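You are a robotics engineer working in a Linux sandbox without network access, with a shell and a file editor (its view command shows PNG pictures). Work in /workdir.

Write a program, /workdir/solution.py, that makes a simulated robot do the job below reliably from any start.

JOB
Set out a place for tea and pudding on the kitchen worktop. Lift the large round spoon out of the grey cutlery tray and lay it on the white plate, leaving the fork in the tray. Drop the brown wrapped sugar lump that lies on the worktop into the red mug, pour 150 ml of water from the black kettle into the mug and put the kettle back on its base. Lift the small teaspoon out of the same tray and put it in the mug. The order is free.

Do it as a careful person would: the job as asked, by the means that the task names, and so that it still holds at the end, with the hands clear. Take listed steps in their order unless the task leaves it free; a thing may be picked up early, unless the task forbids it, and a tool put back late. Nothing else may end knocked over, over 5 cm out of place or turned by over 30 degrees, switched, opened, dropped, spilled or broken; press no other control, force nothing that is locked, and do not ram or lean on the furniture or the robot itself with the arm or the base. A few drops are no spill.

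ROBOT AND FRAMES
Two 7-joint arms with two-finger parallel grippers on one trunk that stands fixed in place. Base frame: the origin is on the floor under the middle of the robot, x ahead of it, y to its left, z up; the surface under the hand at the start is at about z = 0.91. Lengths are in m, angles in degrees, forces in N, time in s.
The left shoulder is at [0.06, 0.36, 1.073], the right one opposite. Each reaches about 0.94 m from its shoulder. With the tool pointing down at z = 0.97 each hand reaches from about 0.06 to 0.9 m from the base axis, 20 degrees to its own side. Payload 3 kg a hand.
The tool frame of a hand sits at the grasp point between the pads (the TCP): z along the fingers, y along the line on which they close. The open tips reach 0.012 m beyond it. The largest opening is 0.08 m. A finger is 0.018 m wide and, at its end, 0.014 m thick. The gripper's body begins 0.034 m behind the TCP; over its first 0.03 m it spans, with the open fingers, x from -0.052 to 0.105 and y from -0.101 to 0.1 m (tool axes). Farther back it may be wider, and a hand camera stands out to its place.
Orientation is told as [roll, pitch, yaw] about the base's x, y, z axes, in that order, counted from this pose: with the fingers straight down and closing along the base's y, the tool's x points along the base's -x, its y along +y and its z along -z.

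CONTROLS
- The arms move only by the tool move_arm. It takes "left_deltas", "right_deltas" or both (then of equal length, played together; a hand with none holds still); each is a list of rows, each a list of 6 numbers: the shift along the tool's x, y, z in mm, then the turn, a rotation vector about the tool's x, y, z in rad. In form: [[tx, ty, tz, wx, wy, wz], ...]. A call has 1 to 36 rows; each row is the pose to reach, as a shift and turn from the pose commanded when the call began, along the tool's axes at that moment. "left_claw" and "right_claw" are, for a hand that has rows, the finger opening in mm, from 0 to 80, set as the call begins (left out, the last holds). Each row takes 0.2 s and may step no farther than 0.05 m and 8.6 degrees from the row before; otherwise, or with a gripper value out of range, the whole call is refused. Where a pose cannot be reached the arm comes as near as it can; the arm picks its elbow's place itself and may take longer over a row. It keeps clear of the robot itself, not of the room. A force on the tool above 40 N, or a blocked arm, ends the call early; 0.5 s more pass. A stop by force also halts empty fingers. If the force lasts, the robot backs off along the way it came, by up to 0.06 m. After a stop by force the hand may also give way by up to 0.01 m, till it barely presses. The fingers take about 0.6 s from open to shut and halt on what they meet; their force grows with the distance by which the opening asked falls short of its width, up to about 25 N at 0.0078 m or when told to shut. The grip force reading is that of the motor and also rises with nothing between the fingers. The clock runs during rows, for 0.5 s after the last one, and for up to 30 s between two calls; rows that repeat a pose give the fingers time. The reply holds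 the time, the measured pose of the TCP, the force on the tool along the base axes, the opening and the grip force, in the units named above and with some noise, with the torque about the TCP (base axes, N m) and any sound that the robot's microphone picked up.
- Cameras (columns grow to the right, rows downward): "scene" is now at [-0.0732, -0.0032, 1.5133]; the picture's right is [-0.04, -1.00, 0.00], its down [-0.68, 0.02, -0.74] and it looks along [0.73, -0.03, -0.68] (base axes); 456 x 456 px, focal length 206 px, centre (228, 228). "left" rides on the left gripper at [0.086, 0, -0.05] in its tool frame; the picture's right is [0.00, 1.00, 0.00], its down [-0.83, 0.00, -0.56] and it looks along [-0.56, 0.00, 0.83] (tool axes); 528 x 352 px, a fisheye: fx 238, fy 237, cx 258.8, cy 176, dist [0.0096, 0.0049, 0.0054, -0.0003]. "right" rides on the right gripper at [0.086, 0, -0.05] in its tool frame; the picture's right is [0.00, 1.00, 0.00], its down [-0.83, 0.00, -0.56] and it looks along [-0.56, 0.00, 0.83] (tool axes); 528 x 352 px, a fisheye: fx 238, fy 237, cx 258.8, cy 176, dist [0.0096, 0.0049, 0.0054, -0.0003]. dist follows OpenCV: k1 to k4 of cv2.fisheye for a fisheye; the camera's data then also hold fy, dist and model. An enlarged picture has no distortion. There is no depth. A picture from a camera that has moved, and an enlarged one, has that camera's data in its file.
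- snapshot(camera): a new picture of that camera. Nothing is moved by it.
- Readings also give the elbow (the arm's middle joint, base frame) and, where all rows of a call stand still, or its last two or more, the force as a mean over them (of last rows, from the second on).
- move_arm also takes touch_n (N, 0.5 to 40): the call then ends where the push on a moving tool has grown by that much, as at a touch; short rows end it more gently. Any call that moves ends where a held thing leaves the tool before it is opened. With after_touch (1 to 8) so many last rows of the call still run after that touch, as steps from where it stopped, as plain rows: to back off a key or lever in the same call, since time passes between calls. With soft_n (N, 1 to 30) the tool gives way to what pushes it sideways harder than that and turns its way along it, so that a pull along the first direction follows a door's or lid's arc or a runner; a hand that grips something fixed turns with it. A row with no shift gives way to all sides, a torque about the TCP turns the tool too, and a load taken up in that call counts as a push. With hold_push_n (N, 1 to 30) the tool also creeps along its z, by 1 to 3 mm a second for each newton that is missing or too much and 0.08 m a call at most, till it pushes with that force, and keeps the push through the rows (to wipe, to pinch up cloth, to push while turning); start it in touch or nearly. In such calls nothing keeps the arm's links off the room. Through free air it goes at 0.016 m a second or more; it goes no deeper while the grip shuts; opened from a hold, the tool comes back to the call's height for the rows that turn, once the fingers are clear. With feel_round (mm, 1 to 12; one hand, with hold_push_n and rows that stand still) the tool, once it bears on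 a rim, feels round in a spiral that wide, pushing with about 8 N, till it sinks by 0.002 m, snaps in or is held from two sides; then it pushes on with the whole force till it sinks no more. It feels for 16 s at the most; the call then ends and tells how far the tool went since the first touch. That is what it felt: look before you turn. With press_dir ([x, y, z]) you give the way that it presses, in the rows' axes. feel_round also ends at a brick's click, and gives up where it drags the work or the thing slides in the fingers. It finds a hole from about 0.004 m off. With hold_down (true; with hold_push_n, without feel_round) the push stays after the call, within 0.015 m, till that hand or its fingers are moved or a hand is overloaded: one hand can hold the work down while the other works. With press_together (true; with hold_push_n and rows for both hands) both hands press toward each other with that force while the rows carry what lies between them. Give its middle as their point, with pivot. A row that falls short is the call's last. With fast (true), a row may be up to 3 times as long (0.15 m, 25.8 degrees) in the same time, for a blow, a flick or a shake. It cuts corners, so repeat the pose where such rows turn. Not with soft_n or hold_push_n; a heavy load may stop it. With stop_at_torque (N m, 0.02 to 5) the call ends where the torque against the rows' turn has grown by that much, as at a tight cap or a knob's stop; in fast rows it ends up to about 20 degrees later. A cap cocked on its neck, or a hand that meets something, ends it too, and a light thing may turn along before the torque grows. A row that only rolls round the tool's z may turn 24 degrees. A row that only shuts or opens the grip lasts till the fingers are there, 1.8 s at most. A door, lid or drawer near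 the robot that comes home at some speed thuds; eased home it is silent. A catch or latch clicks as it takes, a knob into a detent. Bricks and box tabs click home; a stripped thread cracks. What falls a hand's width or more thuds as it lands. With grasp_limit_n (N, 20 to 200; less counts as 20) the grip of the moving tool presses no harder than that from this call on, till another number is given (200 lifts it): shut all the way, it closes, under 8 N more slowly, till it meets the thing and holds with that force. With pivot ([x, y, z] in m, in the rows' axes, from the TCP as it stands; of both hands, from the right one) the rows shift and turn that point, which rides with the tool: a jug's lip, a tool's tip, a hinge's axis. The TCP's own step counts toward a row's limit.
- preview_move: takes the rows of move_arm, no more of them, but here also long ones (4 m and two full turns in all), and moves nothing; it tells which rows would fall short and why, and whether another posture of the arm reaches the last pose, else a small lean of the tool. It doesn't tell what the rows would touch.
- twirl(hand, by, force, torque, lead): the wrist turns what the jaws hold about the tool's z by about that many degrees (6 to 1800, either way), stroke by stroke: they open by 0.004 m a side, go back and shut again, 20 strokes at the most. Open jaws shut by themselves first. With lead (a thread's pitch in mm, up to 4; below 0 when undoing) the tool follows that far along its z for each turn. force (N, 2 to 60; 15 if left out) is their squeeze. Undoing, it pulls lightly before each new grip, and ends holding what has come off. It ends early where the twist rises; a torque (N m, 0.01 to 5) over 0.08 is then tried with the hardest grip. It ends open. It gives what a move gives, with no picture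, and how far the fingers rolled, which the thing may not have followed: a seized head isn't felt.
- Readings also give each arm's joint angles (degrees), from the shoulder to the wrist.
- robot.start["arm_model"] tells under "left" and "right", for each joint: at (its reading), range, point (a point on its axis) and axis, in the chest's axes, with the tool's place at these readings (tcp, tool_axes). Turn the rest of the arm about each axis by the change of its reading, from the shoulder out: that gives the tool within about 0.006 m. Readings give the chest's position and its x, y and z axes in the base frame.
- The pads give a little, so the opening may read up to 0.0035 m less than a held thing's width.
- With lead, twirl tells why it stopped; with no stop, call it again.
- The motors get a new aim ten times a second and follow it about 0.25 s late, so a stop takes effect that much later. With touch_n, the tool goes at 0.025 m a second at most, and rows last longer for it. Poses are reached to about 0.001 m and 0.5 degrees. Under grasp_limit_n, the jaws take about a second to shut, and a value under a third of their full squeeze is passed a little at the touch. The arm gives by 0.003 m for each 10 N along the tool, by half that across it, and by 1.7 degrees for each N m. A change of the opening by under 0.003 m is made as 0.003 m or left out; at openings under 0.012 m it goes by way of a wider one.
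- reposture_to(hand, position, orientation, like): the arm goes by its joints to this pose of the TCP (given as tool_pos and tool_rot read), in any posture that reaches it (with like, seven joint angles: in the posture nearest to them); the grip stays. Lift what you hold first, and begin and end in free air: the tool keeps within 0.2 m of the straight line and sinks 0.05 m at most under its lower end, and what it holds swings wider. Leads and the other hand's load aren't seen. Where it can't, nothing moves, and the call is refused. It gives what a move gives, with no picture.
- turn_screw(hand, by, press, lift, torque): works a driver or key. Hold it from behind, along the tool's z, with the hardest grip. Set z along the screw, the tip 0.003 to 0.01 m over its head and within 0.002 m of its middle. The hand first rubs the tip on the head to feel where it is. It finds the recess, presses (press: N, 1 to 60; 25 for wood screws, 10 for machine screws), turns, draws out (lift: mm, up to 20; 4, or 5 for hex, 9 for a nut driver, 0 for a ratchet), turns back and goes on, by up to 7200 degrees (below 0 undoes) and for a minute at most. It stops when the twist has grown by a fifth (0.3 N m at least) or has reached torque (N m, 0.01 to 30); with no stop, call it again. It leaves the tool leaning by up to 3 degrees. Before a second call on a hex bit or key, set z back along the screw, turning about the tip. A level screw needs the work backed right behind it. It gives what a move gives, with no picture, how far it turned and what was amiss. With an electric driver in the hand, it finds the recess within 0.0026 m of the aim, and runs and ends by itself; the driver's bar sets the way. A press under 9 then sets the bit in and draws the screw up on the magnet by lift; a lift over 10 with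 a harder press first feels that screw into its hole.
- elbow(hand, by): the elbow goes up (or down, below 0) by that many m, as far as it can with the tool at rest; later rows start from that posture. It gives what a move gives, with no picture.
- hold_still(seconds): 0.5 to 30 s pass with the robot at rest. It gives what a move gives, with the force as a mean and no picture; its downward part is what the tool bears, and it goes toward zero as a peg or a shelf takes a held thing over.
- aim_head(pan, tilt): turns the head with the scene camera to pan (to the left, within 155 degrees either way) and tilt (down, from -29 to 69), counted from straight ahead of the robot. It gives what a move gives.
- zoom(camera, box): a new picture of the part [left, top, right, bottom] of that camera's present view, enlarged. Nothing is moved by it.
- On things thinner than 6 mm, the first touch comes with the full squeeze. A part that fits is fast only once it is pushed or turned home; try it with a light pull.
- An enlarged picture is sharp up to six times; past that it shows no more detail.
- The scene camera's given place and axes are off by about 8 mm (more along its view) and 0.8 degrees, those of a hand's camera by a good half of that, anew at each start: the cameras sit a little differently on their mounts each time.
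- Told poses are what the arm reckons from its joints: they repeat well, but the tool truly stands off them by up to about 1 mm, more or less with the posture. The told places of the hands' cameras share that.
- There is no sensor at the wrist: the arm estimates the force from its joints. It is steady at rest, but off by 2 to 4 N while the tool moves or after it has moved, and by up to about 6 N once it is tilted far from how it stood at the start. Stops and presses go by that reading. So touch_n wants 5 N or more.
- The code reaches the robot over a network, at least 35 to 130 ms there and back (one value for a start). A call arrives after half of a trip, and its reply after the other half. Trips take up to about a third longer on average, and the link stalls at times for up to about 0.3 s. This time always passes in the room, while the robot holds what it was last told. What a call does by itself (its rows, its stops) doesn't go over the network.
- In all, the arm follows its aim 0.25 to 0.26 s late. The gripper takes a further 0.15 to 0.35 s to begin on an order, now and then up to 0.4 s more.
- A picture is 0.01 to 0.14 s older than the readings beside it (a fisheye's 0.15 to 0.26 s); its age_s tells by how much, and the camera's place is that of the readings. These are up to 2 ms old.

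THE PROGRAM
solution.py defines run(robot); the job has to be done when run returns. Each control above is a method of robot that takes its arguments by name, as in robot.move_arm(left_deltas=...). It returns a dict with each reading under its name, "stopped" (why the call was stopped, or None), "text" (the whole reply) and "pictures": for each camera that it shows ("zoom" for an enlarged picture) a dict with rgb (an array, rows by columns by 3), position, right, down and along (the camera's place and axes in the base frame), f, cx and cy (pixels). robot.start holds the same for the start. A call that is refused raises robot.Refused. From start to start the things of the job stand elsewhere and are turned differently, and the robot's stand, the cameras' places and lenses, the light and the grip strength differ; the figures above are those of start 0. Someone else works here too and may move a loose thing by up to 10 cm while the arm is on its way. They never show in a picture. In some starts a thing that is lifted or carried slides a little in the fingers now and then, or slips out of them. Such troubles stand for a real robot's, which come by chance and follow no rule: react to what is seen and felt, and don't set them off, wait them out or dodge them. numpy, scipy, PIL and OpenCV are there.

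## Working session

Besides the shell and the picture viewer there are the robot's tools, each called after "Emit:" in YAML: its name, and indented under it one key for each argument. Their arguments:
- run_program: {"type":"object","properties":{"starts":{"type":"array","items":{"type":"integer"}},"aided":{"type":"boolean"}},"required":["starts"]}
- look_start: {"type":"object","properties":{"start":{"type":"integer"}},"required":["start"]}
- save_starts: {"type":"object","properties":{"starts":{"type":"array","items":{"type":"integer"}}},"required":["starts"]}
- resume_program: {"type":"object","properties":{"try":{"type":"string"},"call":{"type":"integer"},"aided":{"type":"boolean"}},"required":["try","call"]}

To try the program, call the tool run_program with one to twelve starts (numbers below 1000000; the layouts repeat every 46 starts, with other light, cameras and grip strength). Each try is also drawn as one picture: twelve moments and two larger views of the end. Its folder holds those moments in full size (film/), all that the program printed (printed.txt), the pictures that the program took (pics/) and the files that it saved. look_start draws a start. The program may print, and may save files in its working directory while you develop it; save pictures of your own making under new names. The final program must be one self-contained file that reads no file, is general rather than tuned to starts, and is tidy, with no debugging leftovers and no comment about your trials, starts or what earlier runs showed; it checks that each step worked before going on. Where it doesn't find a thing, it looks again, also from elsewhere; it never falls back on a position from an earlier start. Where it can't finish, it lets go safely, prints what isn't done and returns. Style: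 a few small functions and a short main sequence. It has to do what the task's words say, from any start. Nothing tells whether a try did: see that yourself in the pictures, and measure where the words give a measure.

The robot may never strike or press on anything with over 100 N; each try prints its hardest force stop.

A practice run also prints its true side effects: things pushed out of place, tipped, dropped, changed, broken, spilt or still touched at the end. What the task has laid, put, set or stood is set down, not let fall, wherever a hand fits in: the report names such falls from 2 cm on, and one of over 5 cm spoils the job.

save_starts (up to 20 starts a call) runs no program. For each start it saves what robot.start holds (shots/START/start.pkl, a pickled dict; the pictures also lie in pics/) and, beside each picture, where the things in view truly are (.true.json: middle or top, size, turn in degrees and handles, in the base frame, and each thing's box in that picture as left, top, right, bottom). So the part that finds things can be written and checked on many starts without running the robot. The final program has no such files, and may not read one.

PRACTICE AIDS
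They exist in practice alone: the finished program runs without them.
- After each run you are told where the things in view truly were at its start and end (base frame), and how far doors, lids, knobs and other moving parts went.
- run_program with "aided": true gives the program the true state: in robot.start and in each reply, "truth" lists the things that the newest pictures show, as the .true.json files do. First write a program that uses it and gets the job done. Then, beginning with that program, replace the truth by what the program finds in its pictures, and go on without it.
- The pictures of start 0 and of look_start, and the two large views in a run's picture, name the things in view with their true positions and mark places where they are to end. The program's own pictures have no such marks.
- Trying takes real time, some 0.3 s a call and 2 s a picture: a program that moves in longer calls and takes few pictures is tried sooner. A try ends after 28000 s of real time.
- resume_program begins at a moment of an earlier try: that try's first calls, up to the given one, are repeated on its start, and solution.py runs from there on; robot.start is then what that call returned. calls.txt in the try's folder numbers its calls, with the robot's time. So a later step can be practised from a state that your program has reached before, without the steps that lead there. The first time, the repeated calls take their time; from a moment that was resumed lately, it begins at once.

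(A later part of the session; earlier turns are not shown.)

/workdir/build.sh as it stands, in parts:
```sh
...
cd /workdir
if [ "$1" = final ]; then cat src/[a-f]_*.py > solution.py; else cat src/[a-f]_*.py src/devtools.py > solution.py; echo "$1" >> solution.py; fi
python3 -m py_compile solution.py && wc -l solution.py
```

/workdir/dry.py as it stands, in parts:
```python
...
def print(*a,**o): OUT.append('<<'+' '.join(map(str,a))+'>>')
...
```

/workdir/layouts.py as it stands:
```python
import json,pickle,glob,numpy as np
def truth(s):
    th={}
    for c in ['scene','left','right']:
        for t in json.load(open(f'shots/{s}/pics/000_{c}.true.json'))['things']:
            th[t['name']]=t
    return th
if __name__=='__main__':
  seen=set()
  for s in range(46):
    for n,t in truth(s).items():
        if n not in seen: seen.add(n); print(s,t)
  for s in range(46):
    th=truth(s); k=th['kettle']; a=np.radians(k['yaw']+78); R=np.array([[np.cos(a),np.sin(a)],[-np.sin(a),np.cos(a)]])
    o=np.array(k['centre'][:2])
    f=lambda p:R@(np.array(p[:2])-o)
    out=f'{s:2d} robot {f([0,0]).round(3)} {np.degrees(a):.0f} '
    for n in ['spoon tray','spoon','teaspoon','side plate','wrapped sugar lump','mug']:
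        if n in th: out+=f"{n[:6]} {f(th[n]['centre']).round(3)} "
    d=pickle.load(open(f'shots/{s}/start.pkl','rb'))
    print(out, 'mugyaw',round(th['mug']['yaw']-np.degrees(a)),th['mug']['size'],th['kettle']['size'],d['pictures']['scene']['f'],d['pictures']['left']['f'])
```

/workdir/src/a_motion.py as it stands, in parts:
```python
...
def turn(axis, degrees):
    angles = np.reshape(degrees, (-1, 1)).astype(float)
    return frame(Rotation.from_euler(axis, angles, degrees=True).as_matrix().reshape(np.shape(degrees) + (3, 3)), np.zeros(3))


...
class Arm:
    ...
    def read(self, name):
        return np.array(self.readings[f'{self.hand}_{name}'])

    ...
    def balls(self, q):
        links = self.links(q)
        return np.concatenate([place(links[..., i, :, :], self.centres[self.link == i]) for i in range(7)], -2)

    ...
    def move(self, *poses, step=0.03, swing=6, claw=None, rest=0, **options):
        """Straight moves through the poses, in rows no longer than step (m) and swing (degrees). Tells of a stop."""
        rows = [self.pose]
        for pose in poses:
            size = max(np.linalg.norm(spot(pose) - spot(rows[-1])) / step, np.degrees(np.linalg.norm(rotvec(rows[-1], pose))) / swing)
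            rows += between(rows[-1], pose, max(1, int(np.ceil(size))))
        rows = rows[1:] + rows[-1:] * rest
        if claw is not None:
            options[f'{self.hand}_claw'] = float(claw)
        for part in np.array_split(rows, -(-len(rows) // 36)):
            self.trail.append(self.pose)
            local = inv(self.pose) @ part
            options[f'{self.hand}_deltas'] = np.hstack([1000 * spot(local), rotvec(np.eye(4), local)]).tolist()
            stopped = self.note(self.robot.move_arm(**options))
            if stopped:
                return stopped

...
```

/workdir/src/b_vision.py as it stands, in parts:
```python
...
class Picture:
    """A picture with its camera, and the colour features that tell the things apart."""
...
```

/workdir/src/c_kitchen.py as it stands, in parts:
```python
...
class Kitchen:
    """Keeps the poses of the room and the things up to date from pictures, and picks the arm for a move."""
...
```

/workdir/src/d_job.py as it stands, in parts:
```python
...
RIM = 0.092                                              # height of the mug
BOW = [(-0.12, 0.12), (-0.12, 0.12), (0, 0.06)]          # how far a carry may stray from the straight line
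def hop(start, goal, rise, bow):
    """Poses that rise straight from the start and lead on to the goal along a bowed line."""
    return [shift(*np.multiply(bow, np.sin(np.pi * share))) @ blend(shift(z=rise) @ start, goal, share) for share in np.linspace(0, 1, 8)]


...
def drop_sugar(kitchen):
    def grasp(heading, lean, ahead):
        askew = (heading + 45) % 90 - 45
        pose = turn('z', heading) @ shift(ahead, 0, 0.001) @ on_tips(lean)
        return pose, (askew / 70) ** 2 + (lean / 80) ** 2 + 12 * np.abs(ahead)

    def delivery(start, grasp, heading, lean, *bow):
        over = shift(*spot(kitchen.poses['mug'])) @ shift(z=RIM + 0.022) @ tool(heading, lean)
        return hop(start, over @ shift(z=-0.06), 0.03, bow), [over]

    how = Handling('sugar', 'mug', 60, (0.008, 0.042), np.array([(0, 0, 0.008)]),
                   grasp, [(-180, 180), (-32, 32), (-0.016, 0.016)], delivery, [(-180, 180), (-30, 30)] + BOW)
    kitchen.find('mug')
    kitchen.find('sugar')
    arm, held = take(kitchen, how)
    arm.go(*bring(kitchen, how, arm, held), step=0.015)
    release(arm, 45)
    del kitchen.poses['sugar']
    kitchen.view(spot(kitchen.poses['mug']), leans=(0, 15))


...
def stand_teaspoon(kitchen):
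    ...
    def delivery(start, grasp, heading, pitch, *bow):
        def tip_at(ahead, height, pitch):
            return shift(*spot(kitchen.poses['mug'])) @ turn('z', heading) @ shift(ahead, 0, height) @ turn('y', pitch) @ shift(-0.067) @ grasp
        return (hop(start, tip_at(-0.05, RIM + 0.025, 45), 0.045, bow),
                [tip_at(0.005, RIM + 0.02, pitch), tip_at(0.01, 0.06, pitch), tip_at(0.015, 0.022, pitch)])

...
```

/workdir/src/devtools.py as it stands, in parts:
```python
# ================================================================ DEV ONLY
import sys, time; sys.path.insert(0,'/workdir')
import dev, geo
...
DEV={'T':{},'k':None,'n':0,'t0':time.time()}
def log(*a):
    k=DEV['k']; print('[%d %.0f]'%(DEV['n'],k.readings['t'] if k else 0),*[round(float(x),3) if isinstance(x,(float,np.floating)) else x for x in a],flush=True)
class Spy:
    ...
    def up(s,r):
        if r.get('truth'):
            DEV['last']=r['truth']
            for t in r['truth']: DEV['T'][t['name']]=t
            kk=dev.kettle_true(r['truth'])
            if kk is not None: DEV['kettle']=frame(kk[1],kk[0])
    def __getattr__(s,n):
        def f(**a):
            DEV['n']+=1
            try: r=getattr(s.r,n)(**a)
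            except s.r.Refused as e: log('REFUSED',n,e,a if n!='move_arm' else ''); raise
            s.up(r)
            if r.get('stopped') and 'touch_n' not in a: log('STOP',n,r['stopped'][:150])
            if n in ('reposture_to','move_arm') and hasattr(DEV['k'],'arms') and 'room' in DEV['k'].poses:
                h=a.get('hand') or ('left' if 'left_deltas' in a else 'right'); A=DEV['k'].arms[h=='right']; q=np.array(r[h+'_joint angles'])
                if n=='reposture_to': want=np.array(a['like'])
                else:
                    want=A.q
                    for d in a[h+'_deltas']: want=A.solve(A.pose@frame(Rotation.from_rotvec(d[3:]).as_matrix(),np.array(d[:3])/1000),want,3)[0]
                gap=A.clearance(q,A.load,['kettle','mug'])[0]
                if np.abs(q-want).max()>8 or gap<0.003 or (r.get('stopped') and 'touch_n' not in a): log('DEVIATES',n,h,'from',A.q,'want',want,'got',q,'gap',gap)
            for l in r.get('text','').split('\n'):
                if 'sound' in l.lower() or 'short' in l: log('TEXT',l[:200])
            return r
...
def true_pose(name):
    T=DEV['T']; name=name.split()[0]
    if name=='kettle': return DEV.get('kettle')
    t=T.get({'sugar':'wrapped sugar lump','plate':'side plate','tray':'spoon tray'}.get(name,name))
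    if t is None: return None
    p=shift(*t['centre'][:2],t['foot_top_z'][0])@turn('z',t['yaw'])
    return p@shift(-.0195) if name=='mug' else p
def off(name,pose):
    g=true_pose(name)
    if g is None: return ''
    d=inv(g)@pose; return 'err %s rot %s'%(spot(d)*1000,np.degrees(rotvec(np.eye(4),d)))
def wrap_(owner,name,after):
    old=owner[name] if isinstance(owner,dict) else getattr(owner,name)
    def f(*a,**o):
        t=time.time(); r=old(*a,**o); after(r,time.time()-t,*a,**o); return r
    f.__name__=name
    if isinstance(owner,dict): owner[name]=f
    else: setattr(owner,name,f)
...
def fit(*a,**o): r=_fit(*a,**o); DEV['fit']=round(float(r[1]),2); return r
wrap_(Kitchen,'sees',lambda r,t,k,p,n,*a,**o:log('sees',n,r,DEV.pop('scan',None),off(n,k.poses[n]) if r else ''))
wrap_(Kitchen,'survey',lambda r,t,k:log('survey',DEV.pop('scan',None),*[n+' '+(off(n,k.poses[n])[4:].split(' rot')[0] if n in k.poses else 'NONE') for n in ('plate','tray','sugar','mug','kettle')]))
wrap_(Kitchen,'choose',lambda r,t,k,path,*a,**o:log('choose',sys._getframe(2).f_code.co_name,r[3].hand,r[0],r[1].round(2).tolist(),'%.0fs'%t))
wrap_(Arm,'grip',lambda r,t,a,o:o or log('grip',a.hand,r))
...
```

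```bash
cd /workdir; cat runs/023_start0/printed.txt | cut -c1-230 | head -70; echo; cat runs/023_start3/printed.txt | cut -c1-230 | head -75
```

```text
[12 17] survey [0.88, 0.65, 0.71] plate [-3.4  3.6 -0. ] tray [ -4.2 -11.3  -0. ] sugar [-3.  -0.7 -0. ] mug [12.7 12.4 -0. ] kettle 
[12 17] choose view right 1.57 [-28.5, 0.0, -148.06, 0.24] 0s
[17 32] DEVIATES reposture_to right from [ 24.7   5.8  15.  105.9 -50.7  89.  -47.9] want [ 22.7   4.5  -3.6 108.6 -37.   65.2 -84.9] got [ 12.2   4.6   7.3 108.4 -37.8  65.8 -84.6] gap 0.052
[19 35] sees mug True [0.49] err [-1.1 -0.1  0. ] rot [0.  0.  1.3]
[20 35] DEVIATES reposture_to right from [ 12.3   4.6   7.2 108.5 -37.8  65.7 -84.5] want [  8.3   1.4  23.8  99.3 -44.6  94.  -89.7] got [ 19.    1.2  12.9  99.3 -44.1  93.7 -89.9] gap 0.053
[26 45] survey [0.88, 0.64, 0.7] plate [-3.4  3.6 -0. ] tray [ -4.2 -11.3  -0. ] sugar [ -68.9 -196.8   -0. ] mug [-1.1 -0.1  0. ] kettle [4.  5.1 0. ]
[26 45] choose view right 1.571 [167.99, 0.16, 49.09, 0.22] 0s
[34 66] sees mug True [0.55] err [-1.3  0.3  0. ] rot [0.  0.  0.5]
[34 66] choose take right 1.503 [305.87, -18.25, 0.05, -0.1, 0.11] 3s
[38 76] sees mug True [0.44] err [-2.3  0.1  0. ] rot [  0.    0.  -12.5]
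[40 82] touch False short by [-0.1  0.2  0.4] z 0.994
[41 84] grip right 0.0
move_mug: the fingers missed the mug
[51 103] survey [0.88, 0.64, 0.71] plate [-3.4  3.6 -0. ] tray [ -4.2 -11.3  -0. ] sugar [-3.  -0.7 -0. ] mug [ 7.7  7.4 -0. ] kettle [4.  5.1 0. ]
[51 103] choose view right 1.563 [-99.12, 0.0, 124.57, 0.21] 0s
[60 128] sees mug True [0.49] err [-2.   1.1  0. ] rot [ 0.   0.  -0.3]
[60 128] choose take right 1.406 [285.65, -29.08, 0.74, -0.02, 0.01] 3s
[64 136] sees mug True [0.5] err [-1.2  1.1  0. ] rot [  0.    0.  -10.4]
[66 142] touch False short by [0.5 0.2 0.9] z 0.995
[67 144] grip right 0.0058
[70 152] touch True short by [0.6 0.6 3.5] z 0.997
[74 158] sees mug True [0.55] err [-1.   1.5  0. ] rot [0.  0.  2.4]
[74 158] === DONE move_mug real 36s
[81 166] survey [0.88, 0.64, 0.68] plate [-3.4  3.6 -0. ] tray [ -4.2 -11.3  -0. ] sugar [-3.  -0.7 -0. ] mug [33.  18.7 -0. ] kettle [ -8.7 -42.    0.1]
[81 166] choose view right 1.577 [59.88, 0.0, -33.11, 0.2] 0s
[87 181] sees mug True [0.49] err [-0.1  0.9  0. ] rot [0.  0.  1.3]
[87 181] choose view right 1.594 [149.7, 0.0, 63.13, 0.21] 0s
[90 185] sees sugar True [0.81] err [-0.8 -1.2  0. ] rot [  0.    0.  179.3]
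[90 185] choose take right 1.345 [171.75, 7.69, -0.0, 78.28, -3.71, 0.05, -0.09, 0.01] 3s
[94 193] sees sugar True [0.59] err [-9.2 -0.6  0. ] rot [ 0.   0.  -8.2]
[94 193] choose take right 1.41 [-1.91, 5.91, 0.0, 96.44, 9.66, -0.06, -0.06, 0.03] 3s
[98 199] sees sugar True [0.59] err [-8.8 -0.4  0. ] rot [ 0.  0. -2.]
[100 205] touch False short by [0.  0.7 0.2] z 0.923
[101 207] grip right 0.0213
[104 213] sees mug True [0.4] err [0.9 0.1 0. ] rot [  0.   0. 123.]
[107 219] choose view right 1.589 [-75.1, 0.0, 157.22, 0.25] 0s
[110 222] === DONE drop_sugar real 39s
[117 232] survey [0.88, 0.64, 0.67] plate [-3.4  3.6 -0. ] tray [ -4.2 -11.3  -0. ] sugar [-14.7  61.5  -6. ] mug [33.2 18.6 -0. ] kettle [4.3 7.7 0.1]
[117 232] choose view left 1.57 [-23.82, 2.23, -92.23, 0.2] 0s
[121 245] sees plate True [0.9] err [-1.2 -0.1  0. ] rot [  0.    0.  -64.6]
[121 245] choose view left 1.593 [-175.05, 0.7, 100.16, 0.24] 0s
[124 249] sees spoon True [0.96, 0.9, 0.8] err [-1.4 -1.4  0.2] rot [0.  0.  0.4]
[124 249] choose take left -0.019 [-7.44, -0.57, 40.89, -0.03, 0.01, 0.02] 3s
lay_spoon: no arm can handle the spoon
[131 264] survey [0.88, 0.65, 0.64] plate [-1.2 -0.1  0. ] tray [ -4.2 -11.3  -0. ] sugar [-14.7  61.5  -6. ] mug [33.2 18.6 -0. ] kettle [4.5 7.6 0. ]
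[131 264] choose view left 1.575 [180.0, 0.0, 123.57, 0.21] 0s
[135 277] sees plate True [0.9] err [-1.1 -0.4  0. ] rot [  0.    0.  -71.3]
[135 277] choose view left 1.593 [146.57, 0.0, 82.69, 0.24] 0s
[138 281] sees spoon True [0.94, 0.91, 0.85] err [-1.6 -1.4  0. ] rot [0.  0.  0.4]
[138 281] choose take left -0.016 [-10.0, -0.87, -166.78, -0.03, 0.03, 0.0] 3s
lay_spoon: no arm can handle the spoon
[146 297] survey [0.88, 0.65, 0.68] plate [-1.1 -0.4  0. ] tray [ -4.2 -11.3  -0. ] sugar [-14.7  61.5  -6. ] mug [33.2 18.6 -0. ] kettle [4.3 7.7 0.1]
[146 297] choose view left 1.575 [-180.0, 0.0, 133.01, 0.23] 0s
[151 312] sees plate True [0.91] err [-1.3 -0.2  0. ] rot [ 0.   0.  24.8]
[151 312] choose view left 1.592 [23.38, 0.02, -26.32, 0.2] 0s
[154 316] sees spoon True [0.95, 0.87, 0.85] err [-1.3 -1.4 -0.5] rot [0.  0.  0.4]
[154 316] choose take left -0.014 [-10.0, -0.01, -47.54, 0.12, -0.08, 0.06] 3s
lay_spoon: no arm can handle the spoon
not done: lay_spoon
[161 331] survey [0.88, 0.64, 0.61] plate [-1.3 -0.2  0. ] tray [ -4.2 -11.3  -0. ] sugar [-14.7  61.5  -6. ] mug [33.2 18.6 -0. ] kettle [4.3 7.7 0.1]
[161 331] choose view right 1.577 [4.63, 0.06, -78.71, 0.22] 0s
[166 347] sees mug True [0.47] err [0.  0.9 0. ] rot [0.  0.  1.4]
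[166 347] choose view left 1.579 [178.92, 0.19, 119.66, 0.22] 0s
[173 361] sees teaspoon True [0.92, 0.87, 0.78] err [-2.  -1.5 -1.7] rot [0.  0.  0.9]
[173 361] choose take left 1.299 [7.62, 47.97, 77.87, 0.02, -0.12, 0.02] 4s
[175 369] DEVIATES reposture_to left from [-11.8  11.2  11.4 109.9  16.3  73.1  -5.2] want [ -2.9   4.    4.6 120.1   9.8  62.8 -60.5] got [-12.5   4.1  14.3 120.2   9.   62.6 -59.9] gap 0.084
[180 379] sees teaspoon True [0.83, 0.7, 0.63] err [-3.9 -1.9 -2.1] rot [0.  0.  0.4]
[183 386] touch True short by [-0.9  0.2  8.6] z 0.927
[184 387] grip left 0.009
[187 397] sees mug False [0.0] 

[12 18] survey [0.91, 0.66, 0.7] plate [-1.9  1.8  0. ] tray [-4.8 -9.   0. ] sugar [123.8  64.7   0. ] mug [  2.9 -20.6   0. ] kettle [  71.4 -139.4    0. ]
[12 18] choose view right 1.563 [-2.66, 2.72, -123.02, 0.25] 0s
[20 37] sees mug True [0.39] err [-0.6  2.1  0. ] rot [ 0.   0.  -1.7]
[28 48] survey [0.9, 0.65, 0.71] plate [-1.9  1.8  0. ] tray [-4.8 -9.   0. ] sugar [123.8  64.7   0. ] mug [-0.6  2.1  0. ] kettle [  71.4 -139.4    0. ]
[28 48] choose view right 1.551 [-76.95, 1.08, 145.6, 0.26] 0s
[35 66] sees mug True [0.44] err [2.1 2.7 0. ] rot [ 0.   0.  -2.5]
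[35 66] choose take right -0.017 [161.1, -25.14, 0.93, -0.08, -0.07] 3s
move_mug: no arm can handle the mug
[47 92] survey [0.91, 0.65, 0.71] plate [-1.9  1.8  0. ] tray [-4.8 -9.   0. ] sugar [123.8  64.7   0. ] mug [2.1 2.7 0. ] kettle [  71.4 -139.4    0. ]
[47 92] choose view right 1.556 [-1.4, 6.84, -138.06, 0.24] 0s
[51 105] DEVIATES reposture_to right from [ 28.4   3.   31.8  69.4  25.2 123.5  -0.8] want [  4.8   2.1  35.8  93.  -10.5  86.5 -44.1] got [ 18.5   1.9  21.7  93.   -9.9  86.6 -44.7] gap 0.088
[52 107] DEVIATES reposture_to right from [ 18.5   1.9  21.7  93.   -9.9  86.6 -44.7] want [-18.9   1.1  39.8 116.7 -46.3  49.6 -87.4] got [  8.7   0.7  12.  117.  -45.8  48.9 -87.6] gap 0.039
[54 110] sees mug True [0.43] err [0.3 2.7 0. ] rot [ 0.   0.  -1.1]
[54 110] choose take right -0.018 [314.96, -40.0, -0.4, -0.01, -0.06] 3s
move_mug: no arm can handle the mug
[57 118] DEVIATES reposture_to right from [ 10.3  -3.8  13.6 116.8 -42.3  53.9 -89.6] want [ 36.5   0.3  10.3  94.4 -63.   91.5 -31.9] got [ 20.4   0.3  26.4  94.5 -63.1  91.6 -31.6] gap 0.07
[64 130] survey [0.91, 0.64, 0.71] plate [-1.9  1.8  0. ] tray [-4.8 -9.   0. ] sugar [123.8  64.7   0. ] mug [0.3 2.7 0. ] kettle [  71.4 -139.4    0. ]
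[64 130] choose view right 1.528 [85.37, 1.51, -45.72, 0.24] 0s
[71 150] sees mug True [0.44] err [1.4 2.5 0. ] rot [ 0.   0.  -2.1]
[71 150] choose take right -0.017 [164.05, -24.14, 0.98, -0.03, -0.07] 3s
move_mug: no arm can handle the mug
not done: move_mug
[80 168] survey [0.91, 0.65, 0.71] plate [-1.9  1.8  0. ] tray [-4.8 -9.   0. ] sugar [123.8  64.7   0. ] mug [1.4 2.5 0. ] kettle [  71.4 -139.4    0. ]
[80 168] choose view right 1.565 [-42.52, 0.48, -176.73, 0.26] 0s
[84 180] DEVIATES reposture_to right from [  30.5  -21.9   26.9   57.3  -68.7   80.6 -104.1] want [ 57.3   1.7  -7.4  95.1 -15.8  59.8 -85.6] got [ 48.3   1.5   1.8  95.4 -16.6  59.7 -85.2] gap 0.11
[87 185] sees mug True [0.4] err [2.  2.7 0. ] rot [ 0.   0.  -2.6]
[87 185] choose view right 1.53 [-3.13, 23.94, -112.62, 0.25] 0s
[88 185] DEVIATES reposture_to right from [ 41.5   5.8 -21.3 106.6 -34.9  58.1 -97.2] want [ 53.9  -1.1 -26.1 120.6 -53.6  66.9 -63.5] got [ 45.8  -1.  -18.  120.6 -53.4  66.8 -63.7] gap 0.053
[91 190] sees sugar True [0.71] err [2.1 2.1 0. ] rot [  -0.    -0.  -173.7]
[91 190] choose take left 1.231 [-177.61, 9.64, -0.01, -63.31, 29.74, -0.08, -0.02, 0.01] 3s
[92 190] DEVIATES reposture_to right from [ 59.    8.7 -36.9 120.9 -56.7  49.3 -41.6] want [ 46.5  -2.  -17.3 106.9 -43.3  75.3 -33.9] got [ 61.2  -2.1 -31.7 106.7 -43.6  75.6 -33.5] gap 0.047
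[104 218] sees sugar True [0.55] err [163.7  33.3   0. ] rot [ 0.   0.  54.7]
[104 218] choose take left -0.066 [-34.45, 28.99, 0.01, -31.99, 17.72, 0.04, 0.1, 0.03] 3s
drop_sugar: no arm can handle the sugar
[113 234] survey [0.91, 0.65, 0.7] plate [-1.9  1.8  0. ] tray [-4.8 -9.   0. ] sugar [123.8  64.7   0. ] mug [2.  2.7 0. ] kettle [  71.4 -139.4    0. ]
[113 234] choose view right 1.546 [5.3, 13.08, -118.3, 0.23] 0s
[120 251] sees mug True [0.42] err [1.1 3.1 0. ] rot [ 0.   0.  -2.2]
[120 251] choose view right 1.474 [180.0, 2.94, 74.33, 0.26] 0s
[125 257] sees sugar True [0.54] err [129.7 -13.9   0. ] rot [  0.    0.  119.1]
[125 257] choose take right -0.055 [67.83, -31.93, 0.02, -149.01, -7.58, -0.04, 0.06, 0.03] 3s
drop_sugar: no arm can handle the sugar
[127 262] DEVIATES move_arm right from [ 38.7  27.5 -22.4  84.2 -23.7  75.6 -81.4] want [ 40.2  27.8 -21.8  77.5 -23.   82.5 -82.3] got [ 40.   27.6 -21.5  77.7 -23.2  82.5 -82.1] gap -0.0
[136 276] survey [0.9, 0.66, 0.71] plate [-1.9  1.8  0. ] tray [-4.8 -9.   0. ] sugar [123.8  64.7   0. ] mug [1.1 3.1 0. ] kettle [  71.4 -139.4    0. ]
[136 276] choose view right 1.568 [12.44, 0.0, -119.19, 0.26] 0s
[146 297] sees mug True [0.41] err [-0.1  3.4  0. ] rot [ 0.   0.  -3.6]
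[146 297] choose view left 1.488 [-60.69, 27.53, 124.08, 0.26] 0s
[155 314] sees sugar True [0.75] err [ 2.7 -0.2  0. ] rot [0.  0.  2.7]
[155 314] choose take left 1.238 [174.51, -17.43, -0.0, 131.98, -29.95, 0.0, -0.03, 0.05] 3s
[162 327] sees sugar True [0.76] err [ 0.6 -0.3  0. ] rot [  -0.   -0. -180.]
[162 327] choose take right 1.223 [-8.03, -9.13, -0.0, 131.97, -29.86, -0.09, -0.01, 0.0] 3s
[163 327] DEVIATES reposture_to left from [  -8.9   61.7   78.5   86.7  -64.3   64.4 -168.1] want [ -11.7   43.2   93.    84.5  -78.3   64.6 -122.6] got [ -11.5   32.9   83.3   85.3  -66.    56.1 -124.8] gap 0.05
[174 351] sees sugar True [0.67] err [-0.7 -0.4  0. ] rot [0. 0. 0.]
[174 351] choose take left 1.355 [-6.45, 8.36, -0.0, -60.25, 29.42, -0.12, 0.05, 0.06] 4s
[186 378] sees sugar True [0.6] err [-2.4 -1.6  0. ] rot [ 0.   0.  -2.7]
[188 383] touch False short by [0.2 0.  0.9] z 0.924
[189 385] grip left 0.0215
[192 390] sees mug False [0.21] 
drop_sugar: the mug is gone
[193 390] DEVIATES move_arm left from [ 24.1  50.6  28.9  56.  -11.6  49.6 -21.7] want [ 27.1  46.7  24.   76.3 -17.3  53.  -15.7] got [ 24.7  46.9  26.5  67.3 -13.6  50.9 -18.8] gap 0.074
not done: drop_sugar
[200 405] survey [0.91, 0.65, 0.69] plate [-1.9  1.8  0. ] tray [-4.8 -9.   0. ] sugar [74.4 40.4  0. ] mug [1.2 2.7 0. ] kettle [  71.4 -139.4    0. ]
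[200 405] choose view left 1.577 [91.48, 0.15, 34.4, 0.24] 0s
[204 420] sees plate True [0.84] err [-0.7 -1.4  0. ] rot [  0.    0.  127.4]
[204 420] choose view left 1.588 [44.59, 2.28, -6.31, 0.23] 0s
[207 424] sees spoon True [0.94, 0.92, 0.84] err [-0.3 -1.   0.9] rot [0.  0.  0.5]
[207 424] choose take left -0.018 [-10.0, -0.09, -3.0, -0.12, -0.12, 0.06] 4s
lay_spoon: no arm can handle the spoon
[209 432] DEVIATES move_arm left from [-19.6  21.    9.5  93.   16.9  90.8  37.3] want [-20.4  23.9   9.1  82.3  16.1  98.7  38.3] got [-20.3  23.7   8.9  82.7  16.3  98.6  38.2] gap -0.001
[214 439] survey [0.9, 0.65, 0.69] plate [-0.7 -1.4  0. ] tray [-4.8 -9.   0. ] sugar [74.4 40.4  0. ] mug [1.2 2.7 0. ] kettle [  71.1 -139.3   -0. ]
[214 439] choose view left 1.577 [-119.25, 0.08, 180.0, 0.22] 0s
[218 453] sees plate True [0.88] err [-0.5 -1.2  0. ] rot [  -0.    -0.  -170.7]
[218 453] choose view left 1.595 [180.0, 0.0, 112.88, 0.2] 0s
[221 456] sees spoon True [0.95, 0.92, 0.87] err [-1.  -0.8  0.9] rot [0.  0.  0.6]
[221 456] choose take left -0.02 [-9.81, -0.15, 65.16, 0.12, 0.02, 0.04] 5s
lay_spoon: no arm can handle the spoon
```

View /workdir/runs/023_start0/film.png

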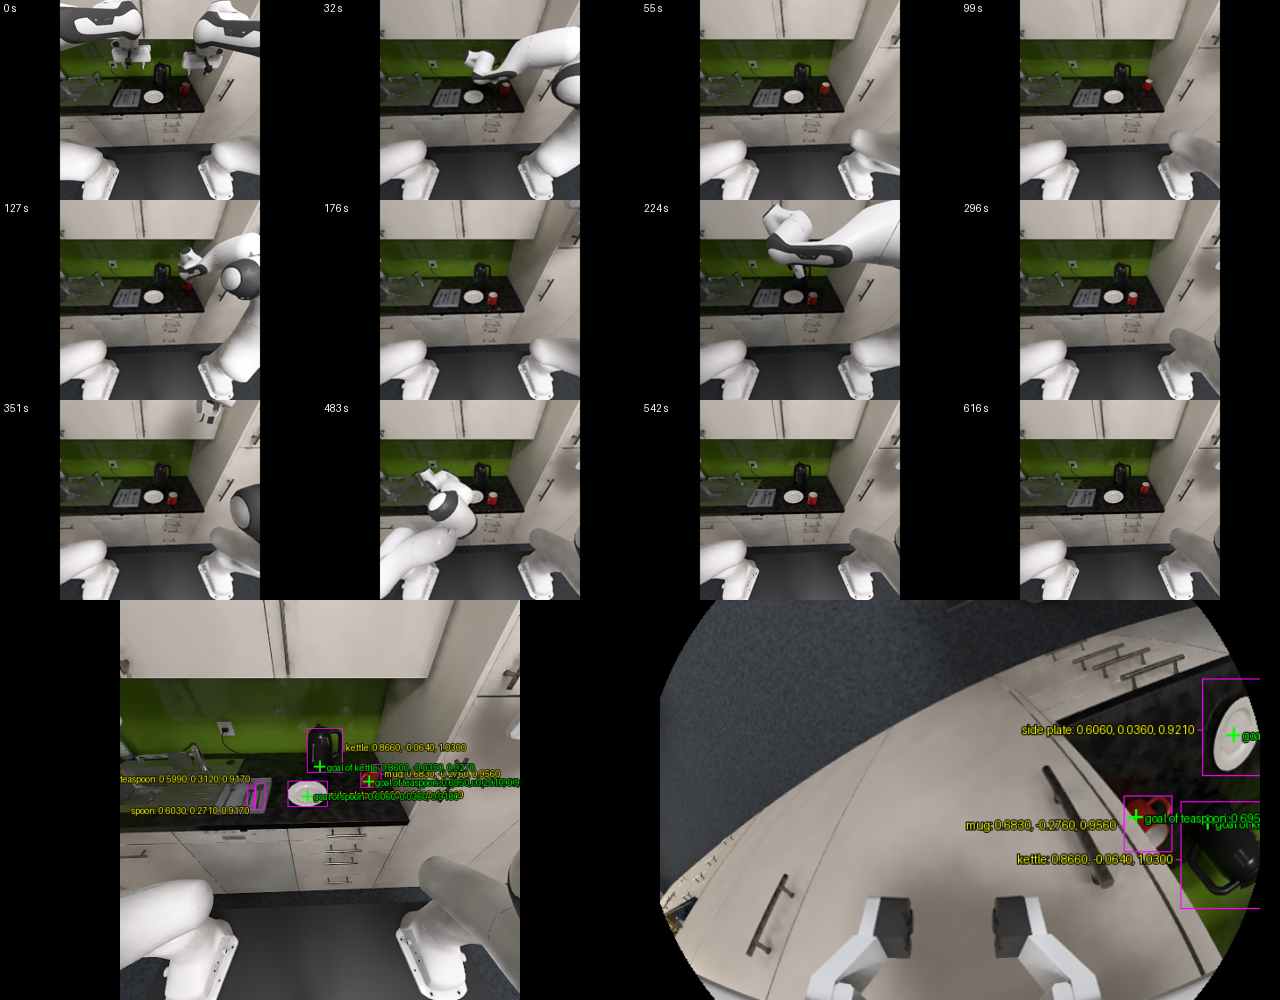

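```bash
cd /workdir; ls runs/023_start0/pics | grep png | tr '\n' ' '; echo; ls runs/023_start3/pics | grep png | tr '\n' ' '; sed -n 1,30p mont.py; sed -n 170,200p runs/023_start0/calls.txt | cut -c1-160
```

```text
000_left.png 000_right.png 000_scene.png 011_scene.png 013_scene.png 014_zoom.png 023_right.png 031_scene.png 032_zoom.png 042_right.png 047_right.png 063_scene.png 064_zoom.png 076_right.png 081_right.png 093_right.png 100_scene.png 101_zoom.png 108_right.png 111_right.png 116_right.png 120_right.png 127_right.png 134_right.png 141_scene.png 142_zoom.png 147_left.png 150_left.png 157_scene.png 158_zoom.png 162_left.png 166_left.png 174_scene.png 175_zoom.png 180_left.png 184_left.png 190_scene.png 191_zoom.png 196_right.png 204_left.png 212_left.png 220_left.png 230_scene.png 231_zoom.png 237_right.png 246_left.png 255_scene.png 256_zoom.png 262_right.png 270_left.png 276_scene.png 277_zoom.png 283_right.png 289_right.png 293_right.png 303_right.png 
000_left.png 000_right.png 000_scene.png 011_scene.png 013_scene.png 014_zoom.png 024_right.png 033_scene.png 034_zoom.png 043_right.png 058_scene.png 059_zoom.png 068_right.png 080_scene.png 081_zoom.png 090_right.png 100_scene.png 101_zoom.png 109_right.png 114_right.png 129_left.png 138_scene.png 139_zoom.png 147_right.png 152_right.png 164_scene.png 165_zoom.png 176_right.png 186_left.png 194_left.png 207_right.png 220_left.png 227_left.png 235_scene.png 236_zoom.png 240_left.png 243_left.png 250_scene.png 251_zoom.png 255_left.png 258_left.png 265_scene.png 266_zoom.png 270_left.png 273_left.png 280_scene.png 281_zoom.png 287_right.png 296_left.png 302_scene.png 303_zoom.png 313_right.png 324_left.png 330_scene.png 331_zoom.png 339_right.png 349_left.png 355_scene.png 356_zoom.png 363_right.png 374_scene.png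 375_zoom.png 382_right.png 392_scene.png 393_zoom.png 400_right.png import sys,cv2,numpy as np
def montage(files,out,cols=3,size=None,gamma=1.0):
    ims=[]
    for f in files:
        im=cv2.imread(f) if isinstance(f,str) else f
        if gamma!=1: im=(255*(im/255.)**gamma).astype(np.uint8)
        if size: s=size/max(im.shape[:2]); im=cv2.resize(im,None,fx=s,fy=s,interpolation=cv2.INTER_CUBIC if s>1 else cv2.INTER_AREA)
        if isinstance(f,str): cv2.putText(im,'/'.join([f.split('/')[-3][-9:],f.split('/')[-1]]) if f.count('/')>=2 else f,(3,14),0,0.45,(0,255,255),1)
        ims.append(im)
    H=max(i.shape[0] for i in ims);W=max(i.shape[1] for i in ims)
    rows=(len(ims)+cols-1)//cols
    g=np.zeros((rows*H,cols*W,3),np.uint8)
    for k,i in enumerate(ims): g[k//cols*H:k//cols*H+i.shape[0],k%cols*W:k%cols*W+i.shape[1]]=i
    cv2.imwrite(out,g)
if __name__=='__main__':
    import argparse
    a=argparse.ArgumentParser(); a.add_argument('out'); a.add_argument('files',nargs='+'); a.add_argument('-c',type=int,default=3); a.add_argument('-s',type=int); a.add_argument('-g',type=float,default=1)
    a=a.parse_args(); montage(a.files,a.out,a.c,a.s,a.g)
170 358.2 s reposture_to
171 360.1 s reposture_to
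172 361.3 s hold_still
173 361.4 s snapshot
174 369.1 s reposture_to
175 371.4 s reposture_to
176 373.6 s reposture_to
177 375.7 s reposture_to
178 377.7 s move_arm
179 378.9 s hold_still
180 379.0 s snapshot
181 382.5 s move_arm
182 384.9 s move_arm
183 385.7 s move_arm
184 387.3 s move_arm
185 395.7 s move_arm
186 396.9 s hold_still
187 397.0 s snapshot
188 409.8 s move_arm
189 422.1 s move_arm
190 423.8 s move_arm
191 426.4 s move_arm
192 429.5 s reposture_to
193 431.7 s reposture_to
194 434.0 s reposture_to
195 435.2 s hold_still
196 435.3 s snapshot
197 435.5 s zoom
198 446.9 s reposture_to
199 448.5 s reposture_to
200 449.8 s reposture_to
```

```bash
cd /workdir; a=runs/023_start0/pics; b=runs/023_start3/pics; python3 mont.py mine/m.png $b/014_zoom.png $a/101_zoom.png $a/042_right.png $a/047_right.png $a/076_right.png $a/111_right.png $a/116_right.png $a/127_right.png $a/204_left.png $a/212_left.png $a/220_left.png $b/227_left.png -c 3 -s 528 -g 0.8; python3 -c "
import cv2;print(cv2.imread('$b/014_zoom.png').shape)"
```

```text
(456, 456, 3)
```

View /workdir/mine/m.png

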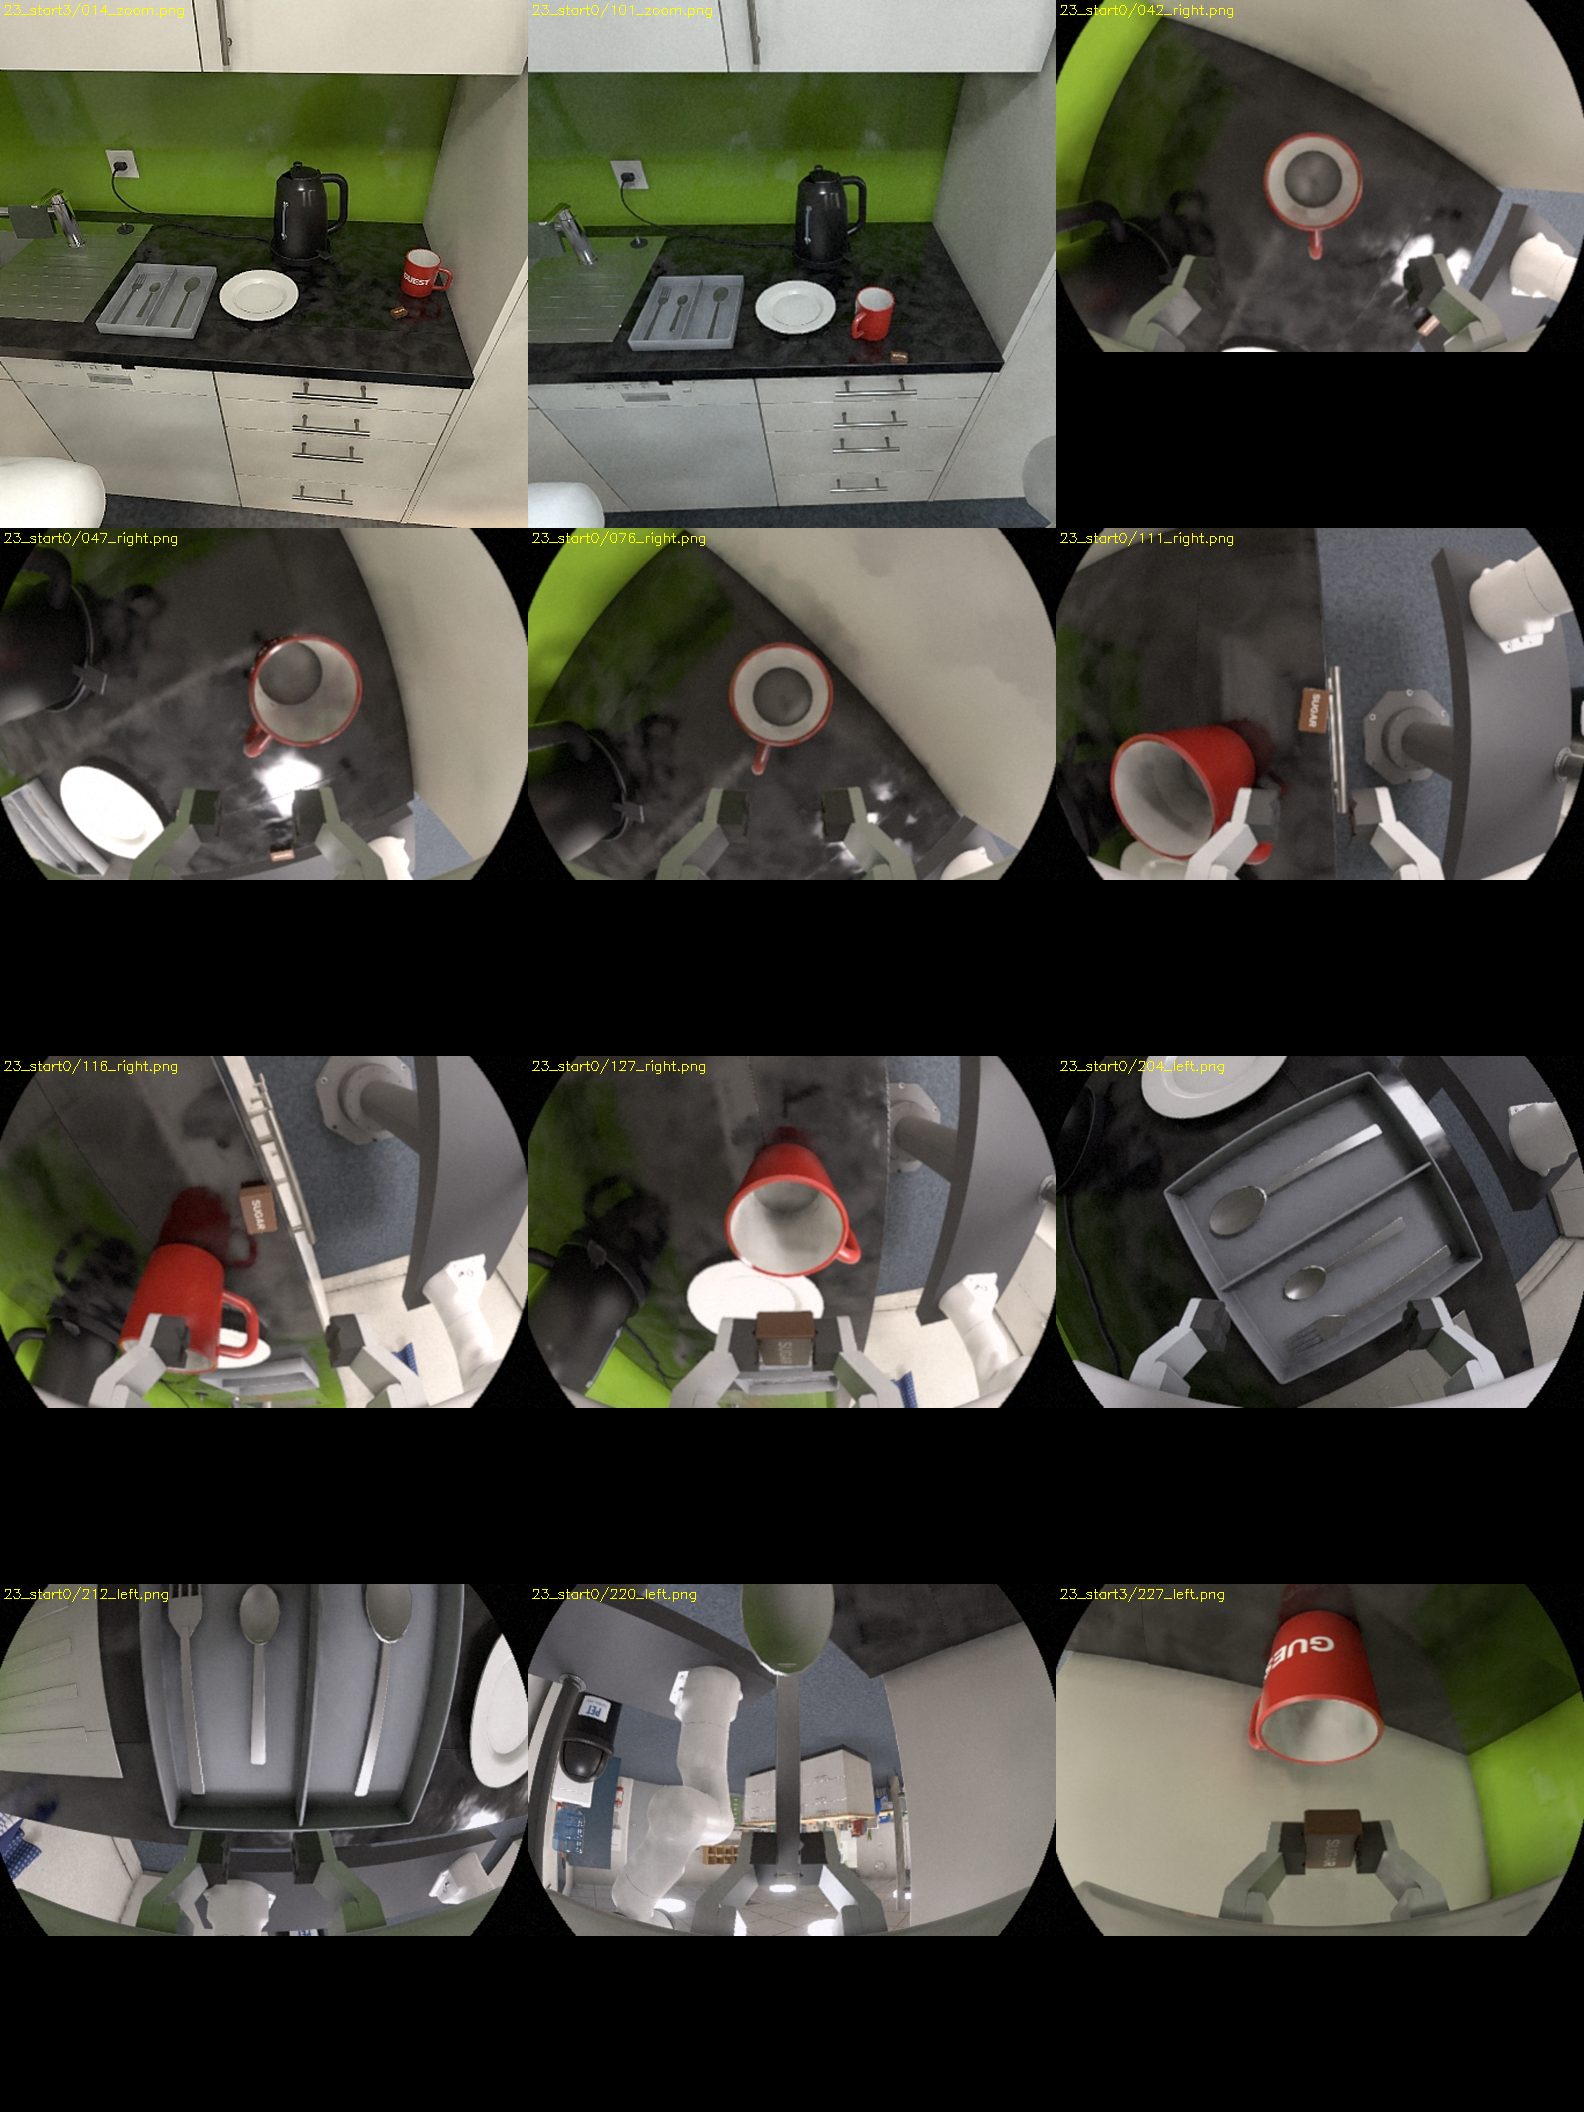

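```bash
cd /workdir; python3 - <<'E'
p='src/a_motion.py'; s=open(p).read()
s=s.replace("""            self.trail.append(self.pose)
            local""","""            self.trail += [self.pose, *part[:-1]]
            local""")
open(p,'w').write(s)
p='src/d_job.py'; s=open(p).read()
s=s.replace("""        return (hop(start, tip_at(-0.05, RIM + 0.025, 45), 0.045, bow),
                [tip_at(0.005, RIM + 0.02, pitch), tip_at(0.01, 0.06, pitch), tip_at(0.015, 0.022, pitch)])""",
"""        return (hop(start, tip_at(0.075, RIM + 0.05, 15), 0.045, bow),
                [tip_at(0.03, RIM + 0.03, 45), tip_at(0.005, RIM + 0.02, pitch), tip_at(0.01, 0.06, pitch), tip_at(0.015, 0.022, pitch)])""")
s=s.replace("delivery, [(-180, 180), (-30, 30)] + BOW)","delivery, [(-180, 180), (-20, 10)] + BOW)")
open(p,'w').write(s)
p='src/devtools.py'; s=open(p).read()
s=s.replace("import sys, time;","import sys, time, pickle;")
s=s.replace("""else x for x in a],flush=True)""","""else x for x in a],file=LOG,flush=True)
LOG=open('log.txt','w'); CHEAT=False
_print=print
def print(*a,**o):
    if 'file' not in o: log('PRINT',*a)
    _print(*a,**o)""")
s=s.replace("""            for t in r['truth']: DEV['T'][t['name']]=t
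""","""            for t in r['truth']:
                old=DEV['T'].get(t['name']); DEV['T'][t['name']]=t
                if old and 'centre' in t and t['name'] in ('mug','side plate','spoon tray','kettle base','fork','spoon','teaspoon','wrapped sugar lump') and np.linalg.norm(np.subtract(old['centre'],t['centre']))>.004:
                    w=[(r.get(h+'_width',1),np.linalg.norm(np.subtract(r.get(h+'_tool_pos',[9]*3),t['centre']))) for h in ('left','right')]
                    if not any(a<.025 and b<.1 for a,b in w): log('MOVED',t['name'],old['centre'],t['centre'],old.get('yaw'),t.get('yaw'),'tool at',min(b for a,b in w))
""")
s=s.replace("if np.abs(q-want).max()>8 or gap","if np.linalg.norm(A.balls(q)-A.balls(want),axis=1).max()>.03 or gap")
s=s.replace("""wrap_(Kitchen,'sees',lambda r,t,k,p,n,*a,**o:log('sees',n,r,DEV.pop('scan',None),off(n,k.poses[n]) if r else ''))
""","""_P=Picture.__init__
def P_init(s,data,correction=np.eye(4)): _P(s,data,correction); s.raw=({a:b for a,b in data.items()},correction)
Picture.__init__=P_init
def dump(pic,what,**more):
    k=DEV['k']; T={n:true_pose(n) for n in ('mug','sugar','plate','tray','spoon','teaspoon','fork','kettle')}
    pickle.dump(dict(raw=pic.raw,what=what,true=T,seen=[t['name'] for t in DEV.get('last',[])],poses=dict(k.poses),tools={a.hand:a.pose for a in k.arms},**more),open('d%03d_%s.pkl'%(DEV['n'],what),'wb'))
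wrap_(Kitchen,'photo',lambda r,t,k,c,*a:dump(r,sys._getframe(2).f_code.co_name,camera=c))
_sees=Kitchen.sees
def sees(k,p,n,*a,**o):
    r=_sees(k,p,n,*a,**o); log('sees',n,r,DEV.pop('scan',None),off(n,k.poses[n]) if r else '')
    if CHEAT and true_pose(n) is not None: k.poses[n]=true_pose(n); return True
    return r
Kitchen.sees=sees
""")
s=s.replace("wrap_(Kitchen,'choose'","""def cheat(r,t,k):
    for n in ('plate','tray','sugar','mug','kettle'):
        if CHEAT and true_pose(n) is not None: k.poses[n]=true_pose(n)@turn('z',90*(n=='tray'))
wrap_(Kitchen,'survey',cheat)
wrap_(Kitchen,'choose'""")
s=s.replace("log('choose',sys._getframe(2).f_code.co_name,","(r[0]<1.3 or sys._getframe(2).f_code.co_name!='view') and log('choose',sys._getframe(2).f_code.co_name,")
open(p,'w').write(s)
E
grep -n "def kettle_true" -A22 dev.py; python3 -c "
import layouts
for n,t in layouts.truth(3).items(): print(t)" | cut -c1-330
```

```text
70:def kettle_true(truth):
71-    T={t['name']:t for t in truth}; a=[];c=[]
72-    if 'kettle' not in T: return None
73-    for (n,key),v in KREF.items():
74-        if n in T: a.append(v); c.append(np.ravel(T[n][key]))
75-    if len(a)<4: return None
76-    a=np.array(a);c=np.array(c)
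77-    R=Rot.align_vectors(c-c.mean(0),a-a.mean(0))[0].as_matrix()
78-    return c.mean(0)-R@a.mean(0),R
79-def simulate(A,q,rows,dist,extra=None):
80-    worst=1; qs=[]
81-    for p,Q in rows:
82-        q,e=A.ik(p,Q,q,iters=20); qs.append(q)
83-        if e>2e-3: return -1,q
84-    qs=np.array(qs)
85-    return (dist(A.spheres(qs))-A.r).min(),qs[-1]
86-def variant(n):
87-    import os
88-    f='/workdir/mine/counter'; i=int(open(f).read()) if os.path.exists(f) else 0
89-    open(f,'w').write(str(i+1)); return i%n
{'name': 'spoon', 'centre': [0.6, 0.325, 0.917], 'size': [0.19, 0.034, 0.006], 'yaw': 0.0, 'tilt': 0, 'foot_top_z': [0.914, 0.92], 'box': [434, 123, 471, 197]}
{'name': 'side plate', 'centre': [0.632, 0.149, 0.921], 'size': [0.19, 0.19, 0.022], 'yaw': 86.0, 'tilt': 0, 'foot_top_z': [0.91, 0.932], 'box': [350, 133, 429, 214]}
{'name': 'wrapped sugar lump', 'centre': [0.604, -0.182, 0.916], 'size': [0.034, 0.022, 0.012], 'yaw': -59.0, 'tilt': 0, 'foot_top_z': [0.91, 0.922], 'box': [219, 152, 241, 171]}
{'name': 'mug', 'centre': [0.697, -0.254, 0.956], 'size': [0.117, 0.078, 0.092], 'yaw': -117.0, 'tilt': 0, 'foot_top_z': [0.91, 1.002], 'handles': [[0.674, -0.299, 0.962]], 'box': [165, 188, 226, 248]}
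{'name': 'kettle', 'centre': [0.866, 0.036, 1.03], 'size': [0.206, 0.148, 0.208], 'yaw': -78.0, 'tilt': 0, 'foot_top_z': [0.926, 1.134], 'handles': [[0.884, -0.049, 1.049]], 'box': [285, 228, 391, 334]}
{'name': 'teaspoon', 'centre': [0.6, 0.415, 0.917], 'size': [0.13, 0.023, 0.006], 'yaw': 0.0, 'tilt': 0, 'foot_top_z': [0.914, 0.92], 'box': [464, 140, 488, 187]}
{'name': 'spoon tray', 'centre': [0.6, 0.38, 0.925], 'size': [0.215, 0.23, 0.03], 'yaw': 90.0, 'tilt': 0, 'foot_top_z': [0.91, 0.94], 'box': [417, 110, 515, 210]}
{'name': 'kettle lid', 'centre': [0.861, 0.061, 1.136], 'handles': [[0.858, 0.074, 1.158]], 'moves': 'turns', 'axis': [0.98, 0.21, 0.0], 'pivot': [0.869, 0.021, 1.135], 'now': -0.0, 'shut_open': [0.0, 82.0], 'box': [328, 316, 367, 338]}
{'name': 'fork', 'centre': [0.6, 0.465, 0.917], 'size': [0.19, 0.022, 0.006], 'yaw': 0.0, 'tilt': 0, 'foot_top_z': [0.914, 0.92], 'box': [468, 128, 503, 195]}
{'name': 'kettle switch', 'centre': [0.78, -0.007, 0.948], 'handles': [[0.776, -0.01, 0.952]], 'moves': 'turns', 'axis': [0.67, -0.74, 0.0], 'pivot': [0.809, 0.019, 0.948], 'now': 0.0, 'shut_open': [0.0, 14.0], 'box': [305, 231, 324, 246]}
```

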